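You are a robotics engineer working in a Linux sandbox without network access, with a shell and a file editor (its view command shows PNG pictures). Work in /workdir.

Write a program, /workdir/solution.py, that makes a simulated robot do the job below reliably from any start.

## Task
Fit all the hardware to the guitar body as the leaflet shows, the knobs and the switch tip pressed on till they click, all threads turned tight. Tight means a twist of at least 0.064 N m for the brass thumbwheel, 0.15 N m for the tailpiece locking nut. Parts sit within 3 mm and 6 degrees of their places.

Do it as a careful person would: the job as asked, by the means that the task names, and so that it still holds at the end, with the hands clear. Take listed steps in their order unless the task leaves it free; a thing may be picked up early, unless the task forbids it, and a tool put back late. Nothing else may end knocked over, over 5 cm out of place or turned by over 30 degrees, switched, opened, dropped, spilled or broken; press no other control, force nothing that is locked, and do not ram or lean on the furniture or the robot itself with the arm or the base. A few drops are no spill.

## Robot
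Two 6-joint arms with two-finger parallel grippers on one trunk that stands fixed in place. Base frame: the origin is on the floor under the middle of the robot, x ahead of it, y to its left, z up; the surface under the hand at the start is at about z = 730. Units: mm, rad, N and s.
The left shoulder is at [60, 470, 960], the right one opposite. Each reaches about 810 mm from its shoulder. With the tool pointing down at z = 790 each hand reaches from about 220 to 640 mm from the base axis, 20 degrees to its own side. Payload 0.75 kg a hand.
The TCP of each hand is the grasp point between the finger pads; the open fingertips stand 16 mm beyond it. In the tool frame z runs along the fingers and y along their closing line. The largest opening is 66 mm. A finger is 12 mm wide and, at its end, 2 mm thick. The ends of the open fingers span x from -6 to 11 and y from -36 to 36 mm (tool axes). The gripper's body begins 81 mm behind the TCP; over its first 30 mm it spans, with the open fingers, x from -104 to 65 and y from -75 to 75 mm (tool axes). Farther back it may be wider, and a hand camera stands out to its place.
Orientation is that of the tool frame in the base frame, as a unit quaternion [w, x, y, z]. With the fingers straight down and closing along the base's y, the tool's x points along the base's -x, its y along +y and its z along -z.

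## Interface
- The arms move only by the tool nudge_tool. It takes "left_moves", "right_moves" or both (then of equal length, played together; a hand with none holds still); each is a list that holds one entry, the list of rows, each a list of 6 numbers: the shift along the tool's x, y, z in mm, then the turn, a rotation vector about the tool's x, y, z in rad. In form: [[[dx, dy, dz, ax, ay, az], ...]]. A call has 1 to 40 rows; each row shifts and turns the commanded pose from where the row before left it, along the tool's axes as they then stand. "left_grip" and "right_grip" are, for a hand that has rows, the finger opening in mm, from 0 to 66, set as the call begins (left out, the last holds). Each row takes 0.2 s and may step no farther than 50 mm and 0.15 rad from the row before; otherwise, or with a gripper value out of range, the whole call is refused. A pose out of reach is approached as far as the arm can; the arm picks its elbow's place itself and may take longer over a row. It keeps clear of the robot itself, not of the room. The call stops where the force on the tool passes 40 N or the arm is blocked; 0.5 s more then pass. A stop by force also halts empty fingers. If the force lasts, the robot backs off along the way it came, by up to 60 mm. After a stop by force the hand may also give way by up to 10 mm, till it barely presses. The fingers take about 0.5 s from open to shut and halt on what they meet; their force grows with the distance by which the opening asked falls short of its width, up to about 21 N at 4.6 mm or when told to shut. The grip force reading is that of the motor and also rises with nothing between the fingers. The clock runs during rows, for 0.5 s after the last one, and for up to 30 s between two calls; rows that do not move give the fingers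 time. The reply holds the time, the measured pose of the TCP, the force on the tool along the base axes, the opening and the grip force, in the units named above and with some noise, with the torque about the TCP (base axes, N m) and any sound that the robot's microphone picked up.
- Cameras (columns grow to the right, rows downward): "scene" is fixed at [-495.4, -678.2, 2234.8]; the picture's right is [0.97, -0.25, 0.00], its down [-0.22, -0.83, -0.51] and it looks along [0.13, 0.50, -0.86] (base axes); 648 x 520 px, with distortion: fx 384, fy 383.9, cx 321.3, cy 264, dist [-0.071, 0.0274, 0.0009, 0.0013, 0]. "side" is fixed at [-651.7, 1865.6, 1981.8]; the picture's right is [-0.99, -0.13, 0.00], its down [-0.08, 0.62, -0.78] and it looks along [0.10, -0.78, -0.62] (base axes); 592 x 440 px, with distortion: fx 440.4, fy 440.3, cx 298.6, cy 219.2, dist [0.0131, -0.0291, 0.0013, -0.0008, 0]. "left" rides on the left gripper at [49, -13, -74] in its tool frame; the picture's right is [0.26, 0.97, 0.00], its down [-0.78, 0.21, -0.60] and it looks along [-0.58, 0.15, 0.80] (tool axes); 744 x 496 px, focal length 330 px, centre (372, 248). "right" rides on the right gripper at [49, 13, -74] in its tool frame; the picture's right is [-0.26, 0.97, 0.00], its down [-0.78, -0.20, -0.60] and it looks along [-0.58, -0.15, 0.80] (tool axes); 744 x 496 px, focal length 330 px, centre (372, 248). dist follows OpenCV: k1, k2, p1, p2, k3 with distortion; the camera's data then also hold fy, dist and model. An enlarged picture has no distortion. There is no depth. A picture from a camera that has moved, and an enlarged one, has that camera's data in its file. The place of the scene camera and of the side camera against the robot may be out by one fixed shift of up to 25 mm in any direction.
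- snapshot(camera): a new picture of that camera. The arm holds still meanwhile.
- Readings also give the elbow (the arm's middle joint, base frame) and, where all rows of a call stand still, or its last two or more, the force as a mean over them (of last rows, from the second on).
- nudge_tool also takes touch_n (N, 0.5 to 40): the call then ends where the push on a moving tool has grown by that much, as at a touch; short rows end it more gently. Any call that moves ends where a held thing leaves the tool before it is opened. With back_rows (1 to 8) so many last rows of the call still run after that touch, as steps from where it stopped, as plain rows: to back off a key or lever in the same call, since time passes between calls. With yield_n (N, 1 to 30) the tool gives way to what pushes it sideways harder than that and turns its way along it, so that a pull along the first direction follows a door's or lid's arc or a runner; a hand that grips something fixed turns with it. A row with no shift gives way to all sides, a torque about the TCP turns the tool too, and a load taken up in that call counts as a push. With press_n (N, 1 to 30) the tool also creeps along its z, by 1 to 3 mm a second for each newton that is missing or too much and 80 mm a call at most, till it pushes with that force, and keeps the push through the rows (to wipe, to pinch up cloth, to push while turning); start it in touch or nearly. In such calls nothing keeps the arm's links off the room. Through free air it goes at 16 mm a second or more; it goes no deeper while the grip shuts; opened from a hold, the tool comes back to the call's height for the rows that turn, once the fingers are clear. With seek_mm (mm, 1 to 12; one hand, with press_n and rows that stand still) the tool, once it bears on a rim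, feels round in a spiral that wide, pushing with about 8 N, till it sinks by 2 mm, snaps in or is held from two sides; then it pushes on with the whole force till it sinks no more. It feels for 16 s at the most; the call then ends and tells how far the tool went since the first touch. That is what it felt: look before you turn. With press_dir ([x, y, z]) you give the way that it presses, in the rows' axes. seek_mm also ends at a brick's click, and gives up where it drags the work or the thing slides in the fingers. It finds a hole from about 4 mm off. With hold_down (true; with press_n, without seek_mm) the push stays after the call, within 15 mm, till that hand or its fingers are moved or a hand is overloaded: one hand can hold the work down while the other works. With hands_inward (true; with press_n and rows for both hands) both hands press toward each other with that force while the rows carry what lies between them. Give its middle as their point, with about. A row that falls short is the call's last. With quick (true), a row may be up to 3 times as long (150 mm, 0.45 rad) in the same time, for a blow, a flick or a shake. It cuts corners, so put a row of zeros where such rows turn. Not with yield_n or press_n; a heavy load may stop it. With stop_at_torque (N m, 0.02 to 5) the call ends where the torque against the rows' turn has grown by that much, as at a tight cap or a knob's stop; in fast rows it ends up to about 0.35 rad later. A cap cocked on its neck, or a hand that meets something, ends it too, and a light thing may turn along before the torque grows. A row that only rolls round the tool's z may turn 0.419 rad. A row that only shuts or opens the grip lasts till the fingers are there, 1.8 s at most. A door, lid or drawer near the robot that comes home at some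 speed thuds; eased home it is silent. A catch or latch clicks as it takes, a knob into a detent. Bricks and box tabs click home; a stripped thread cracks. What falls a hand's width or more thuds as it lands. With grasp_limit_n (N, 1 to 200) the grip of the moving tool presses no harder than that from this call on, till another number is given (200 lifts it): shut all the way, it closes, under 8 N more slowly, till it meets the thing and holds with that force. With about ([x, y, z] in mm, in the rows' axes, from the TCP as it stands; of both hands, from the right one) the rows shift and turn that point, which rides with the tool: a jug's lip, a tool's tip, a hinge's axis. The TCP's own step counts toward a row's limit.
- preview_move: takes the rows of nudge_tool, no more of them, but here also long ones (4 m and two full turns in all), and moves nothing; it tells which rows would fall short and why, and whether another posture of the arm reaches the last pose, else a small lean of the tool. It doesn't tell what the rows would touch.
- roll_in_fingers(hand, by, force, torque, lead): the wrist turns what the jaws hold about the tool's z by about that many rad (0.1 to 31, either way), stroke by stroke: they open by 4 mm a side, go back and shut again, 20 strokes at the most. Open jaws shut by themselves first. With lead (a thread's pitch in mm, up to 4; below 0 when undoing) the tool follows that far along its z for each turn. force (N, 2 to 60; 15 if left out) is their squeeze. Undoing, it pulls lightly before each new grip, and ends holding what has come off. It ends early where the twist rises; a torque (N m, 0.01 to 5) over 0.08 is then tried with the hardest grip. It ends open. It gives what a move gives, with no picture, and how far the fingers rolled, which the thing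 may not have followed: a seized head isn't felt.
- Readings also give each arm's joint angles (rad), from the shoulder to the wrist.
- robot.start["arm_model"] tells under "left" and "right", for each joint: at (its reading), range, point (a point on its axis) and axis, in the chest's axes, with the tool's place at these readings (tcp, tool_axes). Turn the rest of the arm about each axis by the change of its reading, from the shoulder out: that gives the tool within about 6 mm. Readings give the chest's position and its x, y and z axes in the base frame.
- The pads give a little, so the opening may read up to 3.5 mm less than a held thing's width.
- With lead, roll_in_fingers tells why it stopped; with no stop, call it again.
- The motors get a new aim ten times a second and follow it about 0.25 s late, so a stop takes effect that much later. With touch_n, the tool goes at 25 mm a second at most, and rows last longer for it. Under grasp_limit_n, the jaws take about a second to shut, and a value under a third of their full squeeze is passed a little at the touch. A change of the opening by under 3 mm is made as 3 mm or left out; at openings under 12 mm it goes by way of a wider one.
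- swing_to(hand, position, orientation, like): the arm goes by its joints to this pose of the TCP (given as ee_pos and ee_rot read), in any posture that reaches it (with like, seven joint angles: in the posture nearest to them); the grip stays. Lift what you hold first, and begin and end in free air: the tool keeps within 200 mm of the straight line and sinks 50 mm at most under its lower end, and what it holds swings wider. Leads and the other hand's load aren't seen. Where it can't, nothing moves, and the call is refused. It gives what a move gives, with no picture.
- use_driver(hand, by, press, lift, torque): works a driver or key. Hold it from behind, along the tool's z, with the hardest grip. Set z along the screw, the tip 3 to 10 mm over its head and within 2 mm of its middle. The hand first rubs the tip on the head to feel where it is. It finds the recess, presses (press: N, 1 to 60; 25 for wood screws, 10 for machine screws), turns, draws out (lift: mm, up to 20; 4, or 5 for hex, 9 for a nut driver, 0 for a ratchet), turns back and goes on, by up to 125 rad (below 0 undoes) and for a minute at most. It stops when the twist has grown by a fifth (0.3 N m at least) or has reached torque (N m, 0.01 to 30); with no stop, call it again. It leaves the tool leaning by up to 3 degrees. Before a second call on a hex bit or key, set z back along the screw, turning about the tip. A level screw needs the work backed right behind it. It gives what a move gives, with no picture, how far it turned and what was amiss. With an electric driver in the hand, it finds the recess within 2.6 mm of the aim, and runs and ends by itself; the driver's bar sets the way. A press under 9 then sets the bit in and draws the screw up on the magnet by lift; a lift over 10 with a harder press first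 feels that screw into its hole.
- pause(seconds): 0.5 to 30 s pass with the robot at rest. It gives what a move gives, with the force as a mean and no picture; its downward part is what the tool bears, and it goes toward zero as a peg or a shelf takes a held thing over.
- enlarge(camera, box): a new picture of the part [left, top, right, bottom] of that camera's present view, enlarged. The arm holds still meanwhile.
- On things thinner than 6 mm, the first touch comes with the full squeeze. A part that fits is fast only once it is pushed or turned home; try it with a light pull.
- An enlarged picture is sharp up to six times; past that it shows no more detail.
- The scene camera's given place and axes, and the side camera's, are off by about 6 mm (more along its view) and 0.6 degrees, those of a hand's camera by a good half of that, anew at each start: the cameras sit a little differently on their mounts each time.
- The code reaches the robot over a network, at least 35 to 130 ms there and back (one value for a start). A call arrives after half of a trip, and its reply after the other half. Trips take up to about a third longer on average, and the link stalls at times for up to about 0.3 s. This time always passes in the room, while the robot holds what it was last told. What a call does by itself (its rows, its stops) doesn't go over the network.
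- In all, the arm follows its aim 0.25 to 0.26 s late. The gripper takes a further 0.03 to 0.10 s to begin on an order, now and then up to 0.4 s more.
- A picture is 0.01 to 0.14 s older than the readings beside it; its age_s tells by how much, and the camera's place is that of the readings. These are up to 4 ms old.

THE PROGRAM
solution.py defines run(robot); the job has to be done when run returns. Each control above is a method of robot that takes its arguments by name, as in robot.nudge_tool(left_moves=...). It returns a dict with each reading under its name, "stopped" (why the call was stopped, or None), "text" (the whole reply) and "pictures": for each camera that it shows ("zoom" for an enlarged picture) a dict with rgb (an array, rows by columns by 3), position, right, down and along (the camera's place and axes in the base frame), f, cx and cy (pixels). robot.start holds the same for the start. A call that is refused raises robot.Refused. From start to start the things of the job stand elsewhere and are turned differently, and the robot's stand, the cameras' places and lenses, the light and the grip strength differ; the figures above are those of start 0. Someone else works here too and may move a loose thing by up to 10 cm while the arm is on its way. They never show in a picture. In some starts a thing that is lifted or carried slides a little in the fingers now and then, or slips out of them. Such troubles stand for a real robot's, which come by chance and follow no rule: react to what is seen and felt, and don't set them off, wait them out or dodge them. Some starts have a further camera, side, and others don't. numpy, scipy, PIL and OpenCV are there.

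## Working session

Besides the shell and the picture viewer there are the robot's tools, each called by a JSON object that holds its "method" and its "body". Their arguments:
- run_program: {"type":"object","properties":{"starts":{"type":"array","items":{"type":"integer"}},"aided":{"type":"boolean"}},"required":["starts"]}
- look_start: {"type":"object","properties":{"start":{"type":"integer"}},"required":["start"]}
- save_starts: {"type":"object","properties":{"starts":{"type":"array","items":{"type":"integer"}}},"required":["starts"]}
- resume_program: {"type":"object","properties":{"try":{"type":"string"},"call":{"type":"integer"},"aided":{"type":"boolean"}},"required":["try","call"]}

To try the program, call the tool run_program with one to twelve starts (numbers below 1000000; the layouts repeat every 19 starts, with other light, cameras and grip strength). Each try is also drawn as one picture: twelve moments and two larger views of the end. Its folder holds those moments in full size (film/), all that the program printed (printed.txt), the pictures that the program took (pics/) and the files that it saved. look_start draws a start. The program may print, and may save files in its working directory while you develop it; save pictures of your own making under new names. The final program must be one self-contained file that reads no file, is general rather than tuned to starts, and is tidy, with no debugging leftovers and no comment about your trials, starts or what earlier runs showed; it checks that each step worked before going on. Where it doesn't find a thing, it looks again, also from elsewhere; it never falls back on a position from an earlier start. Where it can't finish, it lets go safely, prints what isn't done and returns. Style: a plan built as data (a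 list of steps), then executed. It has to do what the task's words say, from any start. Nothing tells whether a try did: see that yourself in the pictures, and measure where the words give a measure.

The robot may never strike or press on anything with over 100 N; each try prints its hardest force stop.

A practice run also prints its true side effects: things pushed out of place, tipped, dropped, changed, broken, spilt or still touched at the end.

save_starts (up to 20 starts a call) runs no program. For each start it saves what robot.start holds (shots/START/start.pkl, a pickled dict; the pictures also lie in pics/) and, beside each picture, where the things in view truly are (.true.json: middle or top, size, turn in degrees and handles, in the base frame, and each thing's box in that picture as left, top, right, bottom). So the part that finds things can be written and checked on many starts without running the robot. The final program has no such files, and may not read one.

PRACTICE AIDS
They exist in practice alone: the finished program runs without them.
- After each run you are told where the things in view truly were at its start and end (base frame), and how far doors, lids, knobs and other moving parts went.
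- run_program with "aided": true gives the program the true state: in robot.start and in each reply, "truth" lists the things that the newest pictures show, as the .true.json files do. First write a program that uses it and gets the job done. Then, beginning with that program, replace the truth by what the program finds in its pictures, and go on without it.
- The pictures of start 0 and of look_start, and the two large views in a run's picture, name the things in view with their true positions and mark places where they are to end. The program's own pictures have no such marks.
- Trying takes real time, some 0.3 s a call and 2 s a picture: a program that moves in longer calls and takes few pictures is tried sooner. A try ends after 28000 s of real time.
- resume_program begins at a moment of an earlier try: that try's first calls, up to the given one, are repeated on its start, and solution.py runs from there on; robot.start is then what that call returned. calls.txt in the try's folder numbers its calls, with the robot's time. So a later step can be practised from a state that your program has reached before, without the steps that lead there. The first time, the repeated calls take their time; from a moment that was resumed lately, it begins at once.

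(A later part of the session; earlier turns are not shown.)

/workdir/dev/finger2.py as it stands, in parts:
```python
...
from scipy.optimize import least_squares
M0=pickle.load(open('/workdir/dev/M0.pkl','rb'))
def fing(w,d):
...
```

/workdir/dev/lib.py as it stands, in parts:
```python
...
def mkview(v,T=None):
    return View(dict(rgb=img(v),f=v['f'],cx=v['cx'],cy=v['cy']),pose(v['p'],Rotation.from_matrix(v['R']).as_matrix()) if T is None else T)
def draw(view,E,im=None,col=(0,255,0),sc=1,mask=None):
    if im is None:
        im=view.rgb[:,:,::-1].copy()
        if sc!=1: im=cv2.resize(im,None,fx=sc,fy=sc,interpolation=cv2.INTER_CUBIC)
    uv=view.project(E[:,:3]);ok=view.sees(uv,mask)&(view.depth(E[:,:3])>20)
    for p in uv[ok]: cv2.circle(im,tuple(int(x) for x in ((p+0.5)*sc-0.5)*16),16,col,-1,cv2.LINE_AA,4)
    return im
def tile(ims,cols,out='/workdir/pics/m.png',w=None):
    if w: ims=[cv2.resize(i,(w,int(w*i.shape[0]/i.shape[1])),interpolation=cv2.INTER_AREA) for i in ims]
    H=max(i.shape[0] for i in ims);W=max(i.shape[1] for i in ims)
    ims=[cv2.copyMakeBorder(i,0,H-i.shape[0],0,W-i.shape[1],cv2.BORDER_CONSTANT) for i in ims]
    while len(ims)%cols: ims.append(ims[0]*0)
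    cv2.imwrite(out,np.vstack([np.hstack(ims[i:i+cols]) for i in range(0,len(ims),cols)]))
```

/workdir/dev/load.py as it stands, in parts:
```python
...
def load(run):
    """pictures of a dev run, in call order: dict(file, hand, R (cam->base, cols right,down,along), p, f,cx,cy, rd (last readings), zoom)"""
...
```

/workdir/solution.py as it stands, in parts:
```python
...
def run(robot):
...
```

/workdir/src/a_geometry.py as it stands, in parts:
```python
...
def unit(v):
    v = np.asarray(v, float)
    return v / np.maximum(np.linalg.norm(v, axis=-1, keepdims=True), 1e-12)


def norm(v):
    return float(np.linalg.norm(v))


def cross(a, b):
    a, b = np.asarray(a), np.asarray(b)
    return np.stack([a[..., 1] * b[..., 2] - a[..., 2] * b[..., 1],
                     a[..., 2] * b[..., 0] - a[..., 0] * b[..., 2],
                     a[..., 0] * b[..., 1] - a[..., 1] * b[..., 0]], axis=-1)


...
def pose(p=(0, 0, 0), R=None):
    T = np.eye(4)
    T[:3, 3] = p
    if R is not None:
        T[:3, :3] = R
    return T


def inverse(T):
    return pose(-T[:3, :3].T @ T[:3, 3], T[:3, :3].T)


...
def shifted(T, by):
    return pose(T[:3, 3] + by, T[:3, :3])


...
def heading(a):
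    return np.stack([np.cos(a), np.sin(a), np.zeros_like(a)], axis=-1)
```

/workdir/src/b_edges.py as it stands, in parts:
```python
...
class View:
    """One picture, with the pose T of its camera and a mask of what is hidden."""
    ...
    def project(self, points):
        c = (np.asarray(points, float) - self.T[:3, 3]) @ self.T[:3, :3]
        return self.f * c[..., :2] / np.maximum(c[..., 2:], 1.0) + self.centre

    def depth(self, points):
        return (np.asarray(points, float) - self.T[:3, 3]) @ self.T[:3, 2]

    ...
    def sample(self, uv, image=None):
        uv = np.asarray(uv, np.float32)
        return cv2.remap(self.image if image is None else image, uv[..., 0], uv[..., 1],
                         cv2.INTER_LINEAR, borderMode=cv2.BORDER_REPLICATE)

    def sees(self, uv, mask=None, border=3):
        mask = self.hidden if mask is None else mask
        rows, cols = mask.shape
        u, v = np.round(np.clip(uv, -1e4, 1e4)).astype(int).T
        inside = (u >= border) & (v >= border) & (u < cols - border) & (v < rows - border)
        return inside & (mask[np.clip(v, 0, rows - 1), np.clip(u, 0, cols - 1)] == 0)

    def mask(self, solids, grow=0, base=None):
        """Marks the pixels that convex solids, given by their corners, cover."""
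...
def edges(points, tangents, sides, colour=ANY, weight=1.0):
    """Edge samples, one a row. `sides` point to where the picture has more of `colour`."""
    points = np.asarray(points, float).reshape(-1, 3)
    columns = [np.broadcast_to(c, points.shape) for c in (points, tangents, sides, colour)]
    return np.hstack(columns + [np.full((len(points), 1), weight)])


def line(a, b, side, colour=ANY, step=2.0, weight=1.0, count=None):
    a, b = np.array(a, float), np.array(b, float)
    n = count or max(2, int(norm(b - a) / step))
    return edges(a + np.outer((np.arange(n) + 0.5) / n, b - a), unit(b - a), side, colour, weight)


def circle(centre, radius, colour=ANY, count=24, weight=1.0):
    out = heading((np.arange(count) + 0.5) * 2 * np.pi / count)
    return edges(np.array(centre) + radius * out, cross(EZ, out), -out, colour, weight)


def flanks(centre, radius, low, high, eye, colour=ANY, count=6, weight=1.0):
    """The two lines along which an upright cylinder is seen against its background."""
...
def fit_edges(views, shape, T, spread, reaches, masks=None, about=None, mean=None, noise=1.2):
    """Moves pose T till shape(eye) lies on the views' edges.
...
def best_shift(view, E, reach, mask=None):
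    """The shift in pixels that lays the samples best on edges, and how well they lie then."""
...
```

View /workdir/pics/m.png

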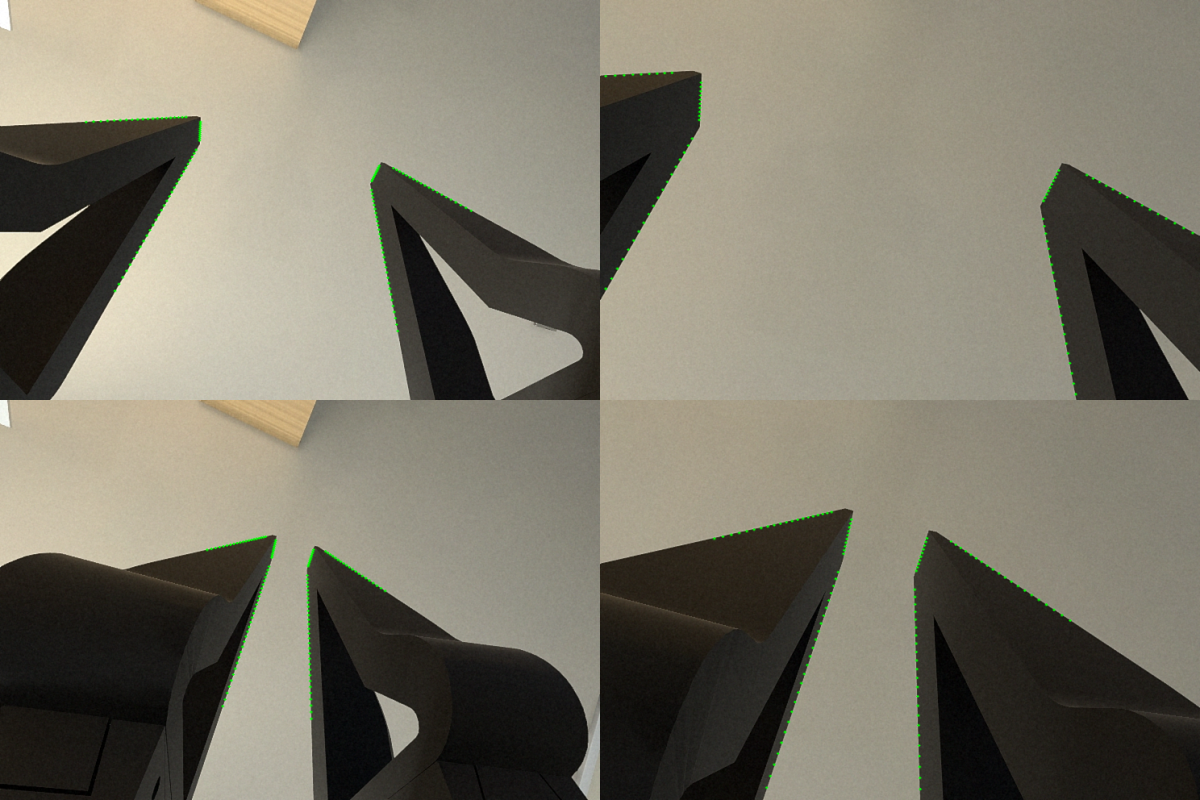

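```bash
cd /workdir
cat > dev/gmodel.py <<'EOF'
from lib import *
M0=pickle.load(open('/workdir/dev/M0.pkl','rb'))
TIPX=2.5
def finger_edges(w):
    out=[]
    for s in(1,-1):
        near=np.array([TIPX+4.88,s*(w/2+1.8),16]);far=np.array([TIPX-4.88,s*(w/2-0.1),16])
        up_n=np.array([0.196,s*0.443,-1]);up_f=np.array([-0.366,s*0.101,-1])
        out+=[line(far+EX,far+8.8*EX,(0,-s,0.3),LIGHT,count=12),line(far+2*up_f,far+50*up_f,(0,-s,0),LIGHT,count=30),line(near+3*up_n,near+30*up_n,(1,0,0.3),LIGHT,count=20)]
    return np.vstack(out)
def finger_solids(w):
    blade=np.array([(-2.4,0,16),(7.4,0,16),(-2.4,1.9,16),(7.4,1.9,16),(17.5,5,-35),(17.5,24.6,-35),(-21,5,-35),(-21,24,-35),(-31,7.5,-62),(20,7.5,-62)])
    root=np.array([(x,y,z) for x,z in((-30,-62),(0,-35),(20,-35),(25,-40),(27,-48),(27,-66)) for y in(4,12,20,30,40)])
    return [(p+[0,w/2,0])*[1,s,1] for p in(blade,root) for s in(1,-1)]
def calib_mount(h,pics):
    vs=[View(p,M0[h]) for p,w in pics];w=pics[0][1];v=vs[0];E=finger_edges(w)
    sh,sc=best_shift(v,E,30*v.f/330);T=pose(v.T[:3,:3]@np.r_[sh,0]*100/v.f)
    F=fit_edges(vs,lambda e:E,T,[5,5,5,.004,.004,.004],(16,10,5,3,2,2),mean=np.eye(4),noise=0.5)
    return inverse(F.T)@M0[h],F.support
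near=[(-24,-186),(-28,-178),(-29,-165),(-31,-150),(-37,-139),(-46,-135),(-57,-138),(-66,-149),(-74,-162),(-84,-166),(-97,-162),(-107,-149),(-112,-130),(-112,-110),(-109,-90),(-103,-70),(-98,-55),(-97,-42),(-100,-25),(-108,-8),(-119,10),(-131,30),(-141,55),(-146,85),(-144,110),(-137,135),(-124,157),(-104,175),(-80,187),(-50,193),(-20,196)]
near=[(x-5,y) for x,y in near]
far=[(-x,y) for x,y in near[::-1] if y>-45]+[(104,-60),(109,-85),(115,-110),(119,-135),(119,-160),(113,-180),(103,-194),(90,-198),(77,-195),(70,-186),(65,-170),(57,-161),(45,-161),(36,-167),(32,-178),(27,-189)]
def resample(P,n):
    P=np.array(P,float);t=np.r_[0,np.cumsum(np.linalg.norm(np.diff(P,axis=0),axis=1))];S=CubicSpline(t,P)
    u=np.linspace(0,t[-1],3000);d1,d2=S(u,1),S(u,2);k=abs(d1[:,0]*d2[:,1]-d1[:,1]*d2[:,0])/np.linalg.norm(d1,axis=1)**3
    from scipy.ndimage import gaussian_filter1d
    c=np.cumsum(np.sqrt(gaussian_filter1d(k,25))+0.03);return S(np.interp(np.linspace(c[0],c[-1],n),c,u))
D0=dict(outline=resample(near+[(0,196.5)]+far,84),top=45.,bw=2.0,bh=2.0,
  cav=np.array([0,-1.8,0,-90.7]),cavs=np.array([35.7,19.7]),pocket=np.array([-28,28,-127.]),
  posts=np.array([-37,46.5,37,46.5,-41,101,41,101.]),flange=np.array([6,7.2]),fz=np.array([1.5,1.5]),pr=np.array([2.3,2.8]),ph=np.array([19,19.]),tr=np.array([1.8,2.3]),
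  pots=np.array([-91,31,-125,71,-87,95,-107,141.5]),potr=3.,poth=11.,nutr=5.6,nutz=2.,
  sw=np.array([85,-137.]),swr=14.,swz=1.,board=np.array([-170,160,-370,370.]))
def outline(D,n=420):
    P=D['outline'];t=np.r_[0,np.cumsum(np.linalg.norm(np.diff(P,axis=0),axis=1))];S=CubicSpline(t,P)
    u=np.linspace(2,t[-1]-2,n);T=np.c_[unit(S(u,1)),np.zeros(n)];return np.c_[S(u),np.full(n,D['top'])],T,cross(EZ,T)   # points,tangent,outward
def gmodel(D,eye,level=2):
    P,T,N=outline(D);z=D['top'];out={}
    facing=((eye-P)*N).sum(1)>0
    out['in']=edges(P-N*D['bw']/2,T,N,LIGHT)
    out['out']=edges(P+N*D['bw']/2-np.outer(facing,EZ)*D['bh'],T,np.where(facing[:,None],EZ-0.3*N,-N),LIGHT)
    x0,x1,y0,y1=D['board'];c=8
    out['board']=np.vstack([line((x0,y0+c,0),(x0,y1-c,0),EX,TEAL,count=150),line((x1,y0+c,0),(x1,y1-c,0),-EX,TEAL,count=150),line((x0+c,y0,0),(x1-c,y0,0),EY,TEAL,count=70),line((x0+c,y1,0),(x1-c,y1,0),-EY,TEAL,count=70)])
    if level>=1:
        L=[];a,b=D['cavs']
        for x,y in D['cav'].reshape(2,2):
            for s in(1,-1):
                L+=[line((x-a+4,y+s*b,z),(x+a-4,y+s*b,z),s*EY,WOOD,count=24),line((x+s*a,y-b+4,z),(x+s*a,y+b-4,z),s*EX,WOOD,count=14)]
        out['cav']=np.vstack(L)
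        out['flange']=np.vstack([circle((x,y,z+D['fz'][k//2]),D['flange'][k//2],BLUE) for k,(x,y) in enumerate(D['posts'].reshape(4,2))])
        out['switch']=circle((*D['sw'],z+D['swz']),D['swr'],BLUE,count=36)
        L=[]
        for x,y in D['pots'].reshape(4,2):
            for k in range(6):
                o=heading(np.array(k*np.pi/3+np.pi/2));t=cross(EZ,o);m=np.array([x,y,z+D['nutz']])+o*D['nutr'];L.append(line(m-2*t,m+2*t,-o,BLUE,count=3))
        out['nut']=np.vstack(L)
    if level>=2:
        out['post']=np.vstack([flanks(np.array([x,y]),D['pr'][k//2],z+10,z+D['ph'][k//2]-2,eye,BLUE) for k,(x,y) in enumerate(D['posts'].reshape(4,2))])
        out['tip']=np.vstack([circle((x,y,z+D['ph'][k//2]),D['tr'][k//2],ANY,count=12) for k,(x,y) in enumerate(D['posts'].reshape(4,2))])
        out['pot']=np.vstack([circle((x,y,z+D['poth']),D['potr'],ANY,count=12) for k,(x,y) in enumerate(D['pots'].reshape(4,2))])
    return out
WOOD=np.array([0.7,0.6,-0.4])
def valid(D,eye,M):
    """drop samples that the guitar itself hides"""
    ok={k:np.ones(len(v),bool) for k,v in M.items()}
    B=M['board'][:,:3];poly=outline(D,120)[0][:,:2].astype('f4')
    for zz in(15,30,46):
        Q=B+(eye-B)*zz/eye[2]
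        ok['board']&=np.array([cv2.pointPolygonTest(poly,(float(q[0]),float(q[1])),True)<-3 for q in Q])
    for k,hh in(('flange',None),('switch',None),('nut',None)):
        if k in M:
            E=M[k];d=unit((eye-E[:,:3])*[1,1,0]);f=(E[:,6:9]*d).sum(1)   # >0: far side of the disc, where the post may hide it
            ok[k]=(f>-0.1)&(f<0.8) if k!='nut' else (f>-0.1)&(f<0.85)
    return ok
def top_map(view,z,box,res,image):
    X,Y=np.meshgrid(np.arange(box[0],box[1],res),np.arange(box[2],box[3],res),indexing='ij')
    P=np.stack([X,Y,np.full_like(X,z)],-1);uv=view.project(P)
    ok=view.sees(uv.reshape(-1,2)).reshape(X.shape)&(view.depth(P)>20)
    return view.sample(uv,image),ok
def locate(view,D,centre,span=160,zlev=45):
    """view.T in a frame whose z=0 is the board top; finds guitar pose"""
    I=view.image;lum=I.min(2)
    ridge=np.clip((lum-cv2.morphologyEx(lum,cv2.MORPH_OPEN,np.ones((9,9))))/60,0,1)
    teal=np.clip(((I[...,1]+I[...,2])/2-I[...,0])/(I.sum(2)/3+20)/0.2,0,1)*(I[...,1]>0.8*I[...,2])
    red=np.clip((I[...,0]-I[...,2])/(I.sum(2)/3+20)/0.4-1,0,1)
    res=4.;n=(450+span)
    box=(centre[0]-300-span,centre[0]+300+span,centre[1]-n,centre[1]+n)
    m,ok=top_map(view,zlev,box,res/2,np.dstack([ridge,teal,red]).astype('f4'))
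    m=cv2.resize(m*ok[...,None],None,fx=.5,fy=.5,interpolation=cv2.INTER_AREA)
    P=outline(D,200)[0][:,:2];x0,x1,y0,y1=D['board'];B=np.array([(x0,y0),(x1,y0),(x1,y1),(x0,y1)])
    hz=view.T[2,3];best=(-1e9,)
    B=(view.T[:2,3]-centre)+(B-(view.T[:2,3]-centre))*(hz-zlev)/hz
    for yaw,sc in product(np.arange(-12,13,4)*DEG,(0.88,0.94,1,1.06,1.13)):
        R=rot(EZ*yaw)[:2,:2]*sc;px=lambda Q:(((Q@R.T)+[300,450])/res)[:,::-1].round().astype(np.int32)
        a=np.zeros((150,225),'f4');b=a.copy()-0.02;c=a.copy()-0.02
        cv2.polylines(a,[px(P)],False,1,1);a=cv2.GaussianBlur(a,(0,0),1.8)*8
        cv2.fillPoly(b,[px(B)],0.03);cv2.fillPoly(b,[px(P)],-0.1);cv2.fillPoly(c,[px(P)],0.03)
        S=cv2.matchTemplate(m,np.dstack([a,b,c]),cv2.TM_CCORR);i,j=np.unravel_index(S.argmax(),S.shape)
        if S[i,j]>best[0]: best=(S[i,j],yaw,sc,np.array([box[0]+300+i*res,box[2]+450+j*res]))
    s,yaw,sc,c=best;eye=view.T[:3,3];c3=np.r_[c,zlev];c3=eye+(c3-eye)/sc
    return pose(c3-EZ*zlev,rot(EZ*yaw)),best
def shape(D,level):
    def f(eye):
        M=gmodel(D,eye,level);ok=valid(D,eye,M);return np.vstack([M[k][ok[k]] for k in M])
    return f
EOF
cat > dev/ba0.py <<'EOF'
from gmodel import *
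import time
O=np.array([449,0,739.]);G=[]
for run,excl in(('008_start11',()),('008_start12',()),('006_start6',()),('007_start11',(0,7,9,10,11,12,13,14,21,23,24,25,26,27)),('007_start15',(0,7,9,10,11,12,13,14,21,23,24,25,26,27))):
    V,L=load(run);d=os.path.dirname(V[0]['file']);mount={}
    for h in('left','right'):
        c=json.load(open(f'{d}/000_{h}.json'));c['rgb']=cv2.imread(glob.glob(f"/workdir/shots/{run.split('start')[1]}/pics/000_{h}.png")[0])[:,:,::-1]
        mount[h],s=calib_mount(h,[(c,66)])
    for g in sorted({v['g'] for v in V}-set(excl)):
        vs=[v for v in V if v['g']==g];h=vs[0]['hand']
        Ts=[shifted(pose(v['p'],Rotation.from_matrix(v['R']).as_matrix())@inverse(M0[h])@mount[h],-O) for v in vs]
        G.append(dict(run=run,g=g,h=h,vs=vs,Ts=Ts,mount=mount[h],w=vs[0]['rd'][h+'_gripper_width'],rd=vs[0]['rd'],model=L[0][2]['arm_model'][h]))
def views(g,T=None,n=None):
    out=[]
    for v,T0 in list(zip(g['vs'],g['Ts']))[:n]:
        w=mkview(v,g['mount']);w.hidden=w.mask(finger_solids(g['w']),4*w.f/330);w.T=T0 if T is None else T@inverse(g['Ts'][0])@T0;out.append(w)
    return out
if __name__=='__main__':
    ims=[]
    for g in G:
        t=time.time();v=views(g,None,1)[0]
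        X,b=locate(v,D0,np.zeros(2),60)
        F=fit_edges([v],shape(D0,0),X,[40,40,20,.06,.06,.06],(25,25,16,10,6,4,3),about=v.T[:3,3]+v.T[:3,2]*200)
        F=fit_edges([v],shape(D0,1),F.T,[40,40,20,.06,.06,.06],(6,4,3),about=v.T[:3,3]+v.T[:3,2]*200)
        g['T']=inverse(F.T)@v.T;g['sup']=F.support;e=gap(v.T,g['T'])
        print(g['run'],g['g'],g['h'][0],'%.2f %d'%(F.support,F.count),e[:3].round(0),np.degrees(e[3:]).round(1),end=' | ' if g['g']%2==0 else '\n')
        v.T=g['T'];im=draw(v,shape(D0,1)(v.T[:3,3]));im[v.hidden>0,2]=80
        if g['run']=='008_start11': ims.append(im)
    tile(ims,4,w=470);pickle.dump(G,open('/workdir/dev/G0.pkl','wb'))
EOF
cd dev; time python3 ba0.py
```

```text
008_start11 0 l 0.94 718 [-3. -1.  6.] [-4.1  1.7  3.7] | 008_start11 1 l 0.96 396 [-1. -3.  8.] [-3.8  1.8  5.3]
008_start11 2 l 0.49 158 [-2.  2. -6.] [-3.7 -2.4  1.2] | 008_start11 3 l 0.82 203 [ 2. -7.  4.] [-3.4  0.7  5.4]
008_start11 4 l 0.94 107 [  8. -15.   2.] [-1.2 -1.8  5.4] | 008_start11 5 l 0.57 212 [-24.  18. -40.] [-10.7   0.4   7.5]
008_start11 6 l 0.72 216 [-5. -4.  3.] [-3.6  1.2  5.9] | 008_start11 7 l 0.76 196 [-13. -12.   2.] [-1.4 -1.7  4.1]
008_start11 8 r 0.91 728 [-1. -1. -0.] [ 0.6 -0.1 -0.3] | 008_start11 9 r 0.92 311 [-1.  0.  2.] [ 0.7 -0.1 -0.3]
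008_start11 10 r 0.69 232 [5. 8. 4.] [-1.5  2.  -0.8] | 008_start11 11 r 0.88 168 [2. 1. 1.] [ 0.5 -0.3 -0.3]
008_start11 12 r 0.82 117 [-10.   3.  -2.] [ 0.3 -1.7 -1.6] | 008_start11 13 r 0.84 319 [-5. -0. -2.] [ 0.5 -1.1 -0.5]
008_start11 14 r 0.91 190 [-7.  1.  0.] [ 0.1 -1.3 -0.3] | 008_start11 15 r 0.72 256 [-3.  1. -0.] [ 0.3 -0.8 -0.2]
008_start12 0 l 0.94 696 [-2. -2. -1.] [ 1.4 -2.2 -1.3] | 008_start12 1 l 0.88 380 [-1.  1. -0.] [ 1.  -1.8 -2.5]
008_start12 2 l 0.38 167 [17. -7. 38.] [-1.8  7.3  7.3] | 008_start12 3 l 0.88 194 [ 4. -0.  1.] [ 1.9 -0.6 -2.6]
008_start12 4 l 0.87 99 [-1. 10.  3.] [-0.6  1.1 -1.8] | 008_start12 5 l 0.57 205 [-1.  3.  0.] [ 0.7 -1.7 -1.7]
008_start12 6 l 0.47 147 [ -3.  18. -20.] [-7.5 -1.2  0.1] | 008_start12 7 l 0.54 143 [-29. -40. -37.] [11.8 -2.9 -7.6]
008_start12 8 r 0.90 756 [-0. -2. -0.] [-1.2 -1.2  1.4] | 008_start12 9 r 0.93 342 [ 2. -3.  1.] [-0.9 -0.9  3.2]
008_start12 10 r 0.91 332 [-4. -5. -3.] [-0.9 -2.2  2.7] | 008_start12 11 r 0.86 128 [ 3. -5.  1.] [-1.2 -0.4  3.6]
008_start12 12 r 0.61 106 [-19. -25.  -8.] [ 2.5 -5.5  5. ] | 008_start12 13 r 0.83 312 [-0.  2.  1.] [-1.9 -1.4  3. ]
008_start12 14 r 0.90 194 [-3.  1.  1.] [-1.9 -1.7  3. ] | 008_start12 15 r 0.72 300 [-5.  3. -2.] [-2.2 -1.6  2.9]
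006_start6 0 l 0.40 138 [ 6. -3. -3.] [1.6 7.1 7.7] | 006_start6 1 l 0.40 111 [ 7.  7. -9.] [ 1.1 10.2 13.4]
006_start6 2 l 0.37 151 [ 9. -4.  3.] [1.1 6.  6.3] | 006_start6 3 l 0.56 286 [4. 3. 5.] [0.2 1.9 1.1]
006_start6 4 l 0.67 249 [5. 4. 4.] [-0.2  1.5  1. ] | 006_start6 5 l 0.24 27 [-36. -10. -16.] [-3.  -3.9 13.4]
006_start6 6 l 0.72 69 [  8. -15. -19.] [-0.4  0.5  1. ] | 006_start6 7 l 0.62 360 [5. 2. 5.] [0.4 1.6 0.7]
006_start6 8 r 0.19 95 [-75.  18. -31.] [-1.4 -4.6 -8. ] | 006_start6 9 r 0.17 78 [-60.  43.  -8.] [ -7.    3.3 -17.5]
006_start6 10 r 0.18 108 [-64.  35. -15.] [-0.5 -0.6 -6.1] | 006_start6 11 r 0.69 373 [-13.   5.  -3.] [-2.8 -3.5  5.8]
006_start6 12 r 0.66 71 [-2. 13. -3.] [-6.3  0.   5.2] | 006_start6 13 r 0.16 42 [-12.  63. -25.] [ 6.3 -0.7 11. ]
006_start6 14 r 0.75 363 [-8. -1. -3.] [-2.  -3.6  3.8] | 007_start11 1 l 0.73 345 [ 2. 17.  2.] [-6.9  2.5  3. ]
007_start11 2 l 0.23 54 [  20. -103.  -16.] [ 1.3 -0.5 -4.6] | 007_start11 3 l 0.47 188 [-18.  -5.   2.] [-4.4 -1.6  7. ]
007_start11 4 l 0.21 167 [22. 19.  4.] [ -3.1   1.7 -14.2] | 007_start11 5 l 0.21 169 [-12.  36. -16.] [ -5.5   1.7 -14.3]
007_start11 6 l 0.52 160 [ 15.  -8. -22.] [ 0.1 -2.8  2.3] | 007_start11 8 l 0.19 66 [ 19. -52.  -3.] [  7.2   2.9 -11.9] | 007_start11 15 r 0.58 266 [-8.  6.  2.] [-0.2 -1.1 -1. ]
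007_start11 16 r 0.71 164 [-12.  20.  -3.] [-2.5 -2.6 -1.8] | 007_start11 17 r 0.34 194 [  5.  -2. -11.] [-1.9  1.6  5.6]
007_start11 18 r 0.69 455 [-4.  5. -1.] [-0.  -0.9 -0.4] | 007_start11 19 r 0.84 160 [-5.  2. -1.] [ 0.3 -1.2  0.1]
007_start11 20 r 0.17 65 [-80. -18.   6.] [ 3.7  6.5 -7. ] | 007_start11 22 r 0.19 69 [-95. 152. -44.] [  4.3  -3.2 -16.5] | 007_start11 28 r 0.79 415 [-2. -2.  1.] [ 0.8 -0.1 -0.3] | 007_start11 29 r 0.28 139 [19.  5. -7.] [-1.8  6.3  1.8]
007_start11 30 r 0.32 153 [16.  4. -6.] [-1.3  5.6  1.7] | 007_start11 31 r 0.29 144 [ 11.   3. -10.] [-1.8  4.6  3.3]
007_start11 32 r 0.27 141 [ 13.   5. -11.] [-2.1  5.2  3.4] | 007_start11 33 r 0.77 405 [-1. -1.  0.] [ 0.8 -0.1 -0.4]
007_start11 34 r 0.78 404 [-1. -1.  2.] [ 0.8 -0.1 -0.3] | 007_start11 35 r 0.78 397 [-2. -1.  1.] [ 0.7 -0.2 -0.3]
007_start11 36 r 0.28 137 [ 15.   4. -12.] [-2.1  5.4  3.2] | 007_start11 37 r 0.32 182 [14.  4. -8.] [-1.9  5.   3.3]
007_start11 38 r 0.77 418 [-2. -0.  1.] [ 0.8 -0.1 -0.2] | 007_start11 39 r 0.77 411 [-1. -2.  1.] [ 0.8 -0.2 -0.4]
007_start11 40 r 0.26 142 [ 12.   5. -10.] [-2.1  5.3  3.5] | 007_start11 41 r 0.28 142 [14.  8. -9.] [-2.7  5.4  3.1]
007_start11 42 r 0.27 139 [ 17.   5. -11.] [-2.3  5.8  3.1] | 007_start15 1 l 0.69 302 [ 4. 18.  0.] [-3.   1.3 -1. ]
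007_start15 2 l 1.00 178 [6. 2. 1.] [-0.8  1.   0.3] | 007_start15 3 l 0.59 212 [12. -2. -1.] [-0.1  1.2  1.8]
007_start15 4 l 0.64 420 [-0. -2.  4.] [-0.4  0.2  0.1] | 007_start15 5 l 0.70 514 [-2. -2.  4.] [-0.3  0.   0. ]
007_start15 6 l 0.57 179 [-1. -1.  6.] [-0.9 -0.4  0.4] | 007_start15 8 l 0.17 74 [-12.   1.   4.] [ -5.2  -0.1 -10.9] | 007_start15 15 r 0.62 272 [-2. 28.  4.] [-4.8 -0.5 -2.6]
007_start15 16 r 0.78 182 [-7.  3.  1.] [-2.  -1.1  0.6] | 007_start15 17 r 0.76 423 [ 0. -0.  0.] [-1.  -1.   0.7]
007_start15 18 r 0.70 479 [1. 0. 0.] [-1.7 -0.7  0.2] | 007_start15 19 r 0.93 176 [-4.  4. -2.] [-1.9 -1.5  0.9]
007_start15 20 r 0.66 190 [-6. -0.  2.] [-0.8 -1.2  0.9] | 007_start15 22 r 0.31 64 [ 37.  12. -40.] [ 0.4 -2.7 12.6] | 007_start15 28 r 0.79 401 [ 0.  0. -0.] [-1.3 -0.8  0.4] | 007_start15 29 r 0.77 382 [0. 0. 0.] [-1.3 -0.8  0.4]
007_start15 30 r 0.65 314 [-1. -4. -0.] [-0.1 -1.   0.8] | 007_start15 31 r 0.79 385 [ 0. -0.  0.] [-1.2 -0.7  0.5]
007_start15 32 r 0.78 388 [0. 0. 0.] [-1.3 -0.8  0.4] | 007_start15 33 r 0.80 406 [ 0.  0. -0.] [-1.3 -0.8  0.3]
007_start15 34 r 0.79 402 [ 0.  0. -0.] [-1.3 -0.8  0.4] | 007_start15 35 r 0.80 404 [ 0.  0. -0.] [-1.3 -0.9  0.3]
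007_start15 36 r 0.80 399 [ 0.  0. -0.] [-1.3 -0.8  0.4] | 007_start15 37 r 0.76 417 [ 0. -0.  0.] [-1.2 -0.8  0.5]
007_start15 38 r 0.80 407 [ 0.  0. -0.] [-1.3 -0.8  0.4] | 007_start15 39 r 0.76 393 [ 0.  0. -0.] [-1.3 -0.9  0.4]
007_start15 40 r 0.79 398 [0. 0. 0.] [-1.2 -0.8  0.4] | 007_start15 41 r 0.74 366 [-1. -4. -1.] [-0.4 -1.1  0.7]
007_start15 42 r 0.78 397 [ 0.  0. -0.] [-1.3 -0.8  0.4] | 
real	0m48.427s
user	0m45.812s
sys	0m1.443s
```

View /workdir/pics/m.png

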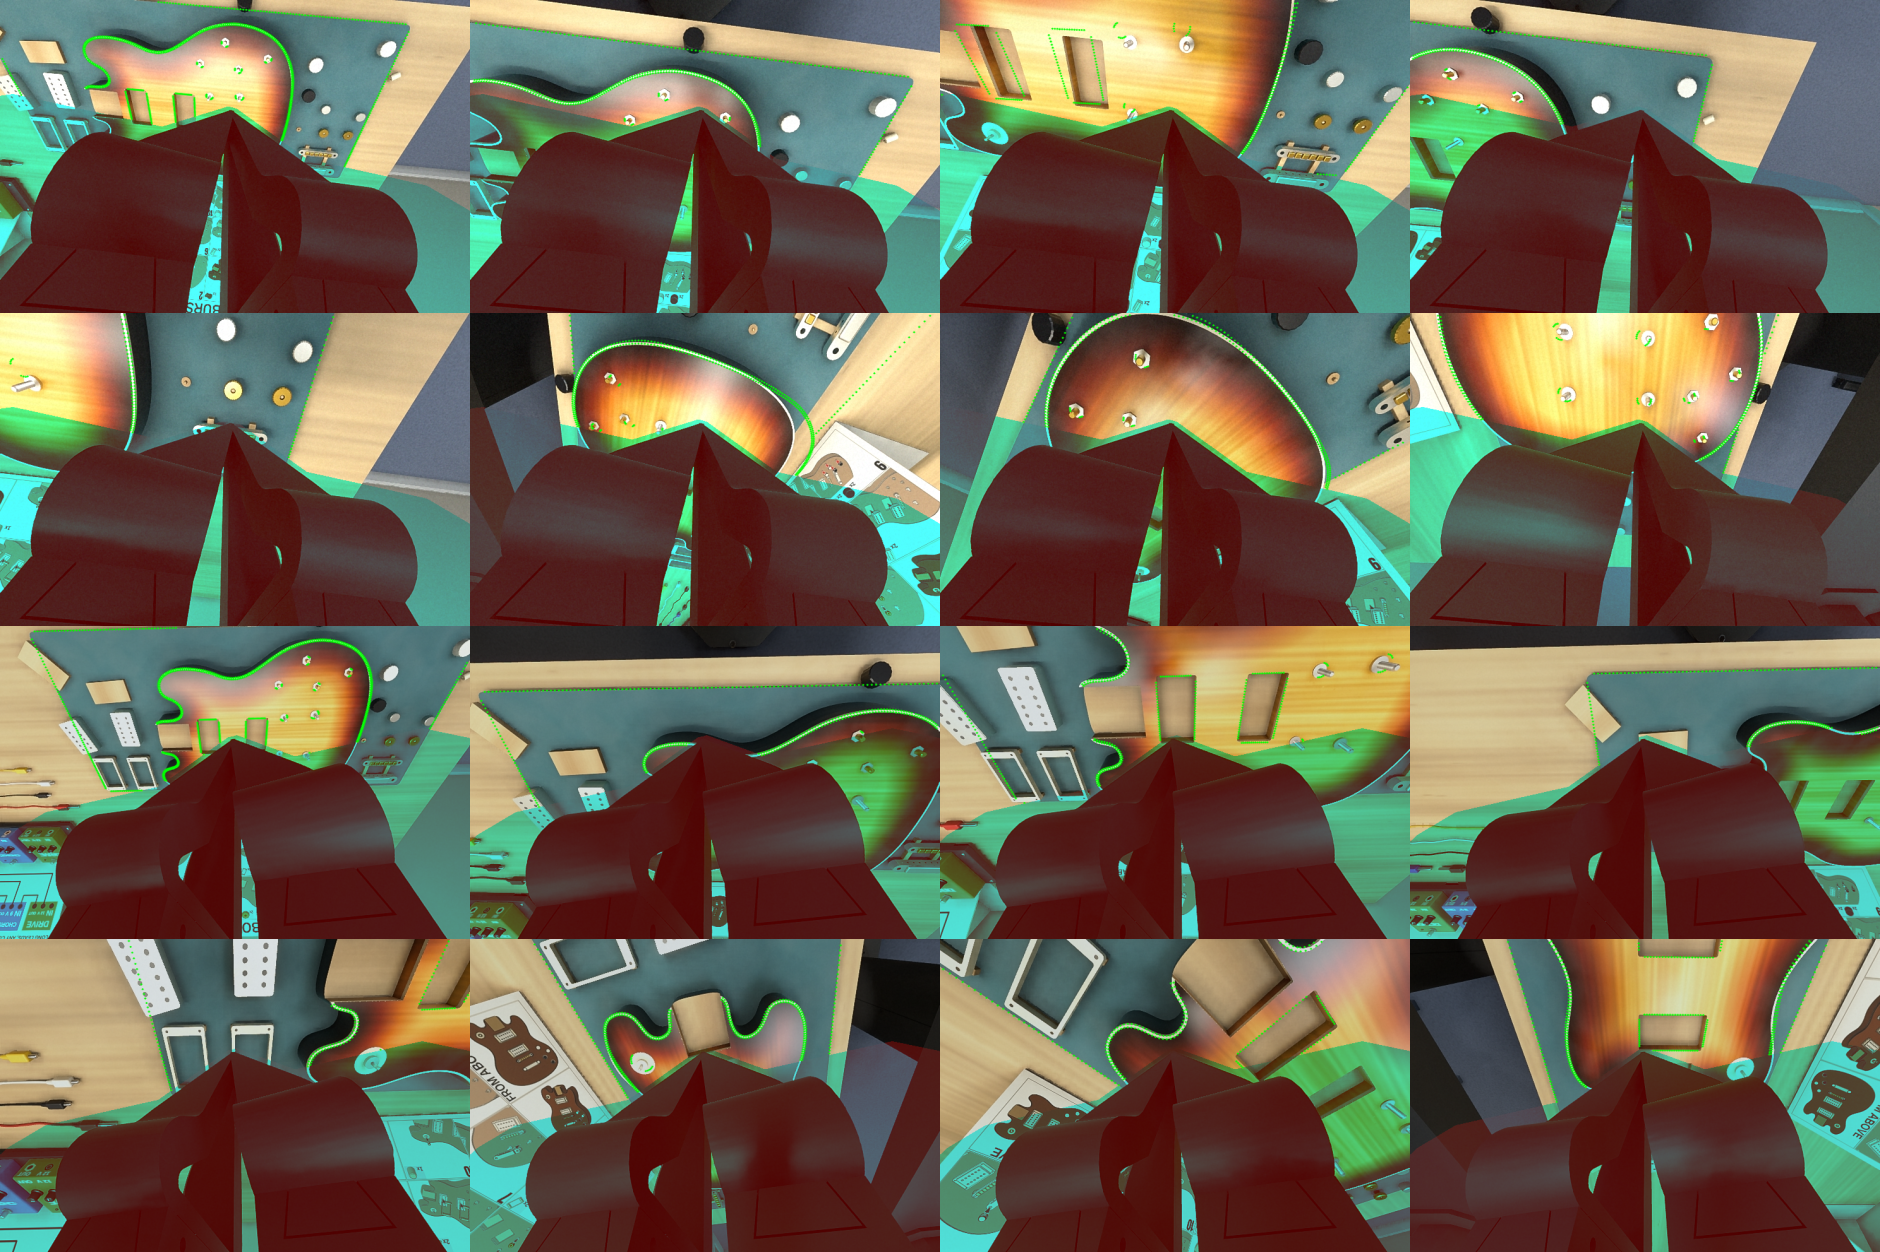

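```bash
cd /workdir; ls; ls dev src runs; wc -l src/*.py dev/*.py
```

```text
dev
pics
runs
shots
solution.py
src
start0
dev:
G0.pkl
M0.pkl
ba0.py
base0.py
boot.py
dyn.py
finger.py
finger2.py
gmodel.py
kin0.py
lib.py
load.py
mont.py
plot.py
v8.pkl

runs:
002_start1
003_start0
004_start0
005_start0
006_start6
007_start11
007_start15
008_start11
008_start12

src:
a_geometry.py
b_edges.py
   98 src/a_geometry.py
  199 src/b_edges.py
   29 dev/ba0.py
   32 dev/base0.py
   34 dev/boot.py
   26 dev/dyn.py
   27 dev/finger.py
   51 dev/finger2.py
  104 dev/gmodel.py
   24 dev/kin0.py
   20 dev/lib.py
   24 dev/load.py
   14 dev/mont.py
   18 dev/plot.py
  700 total
```

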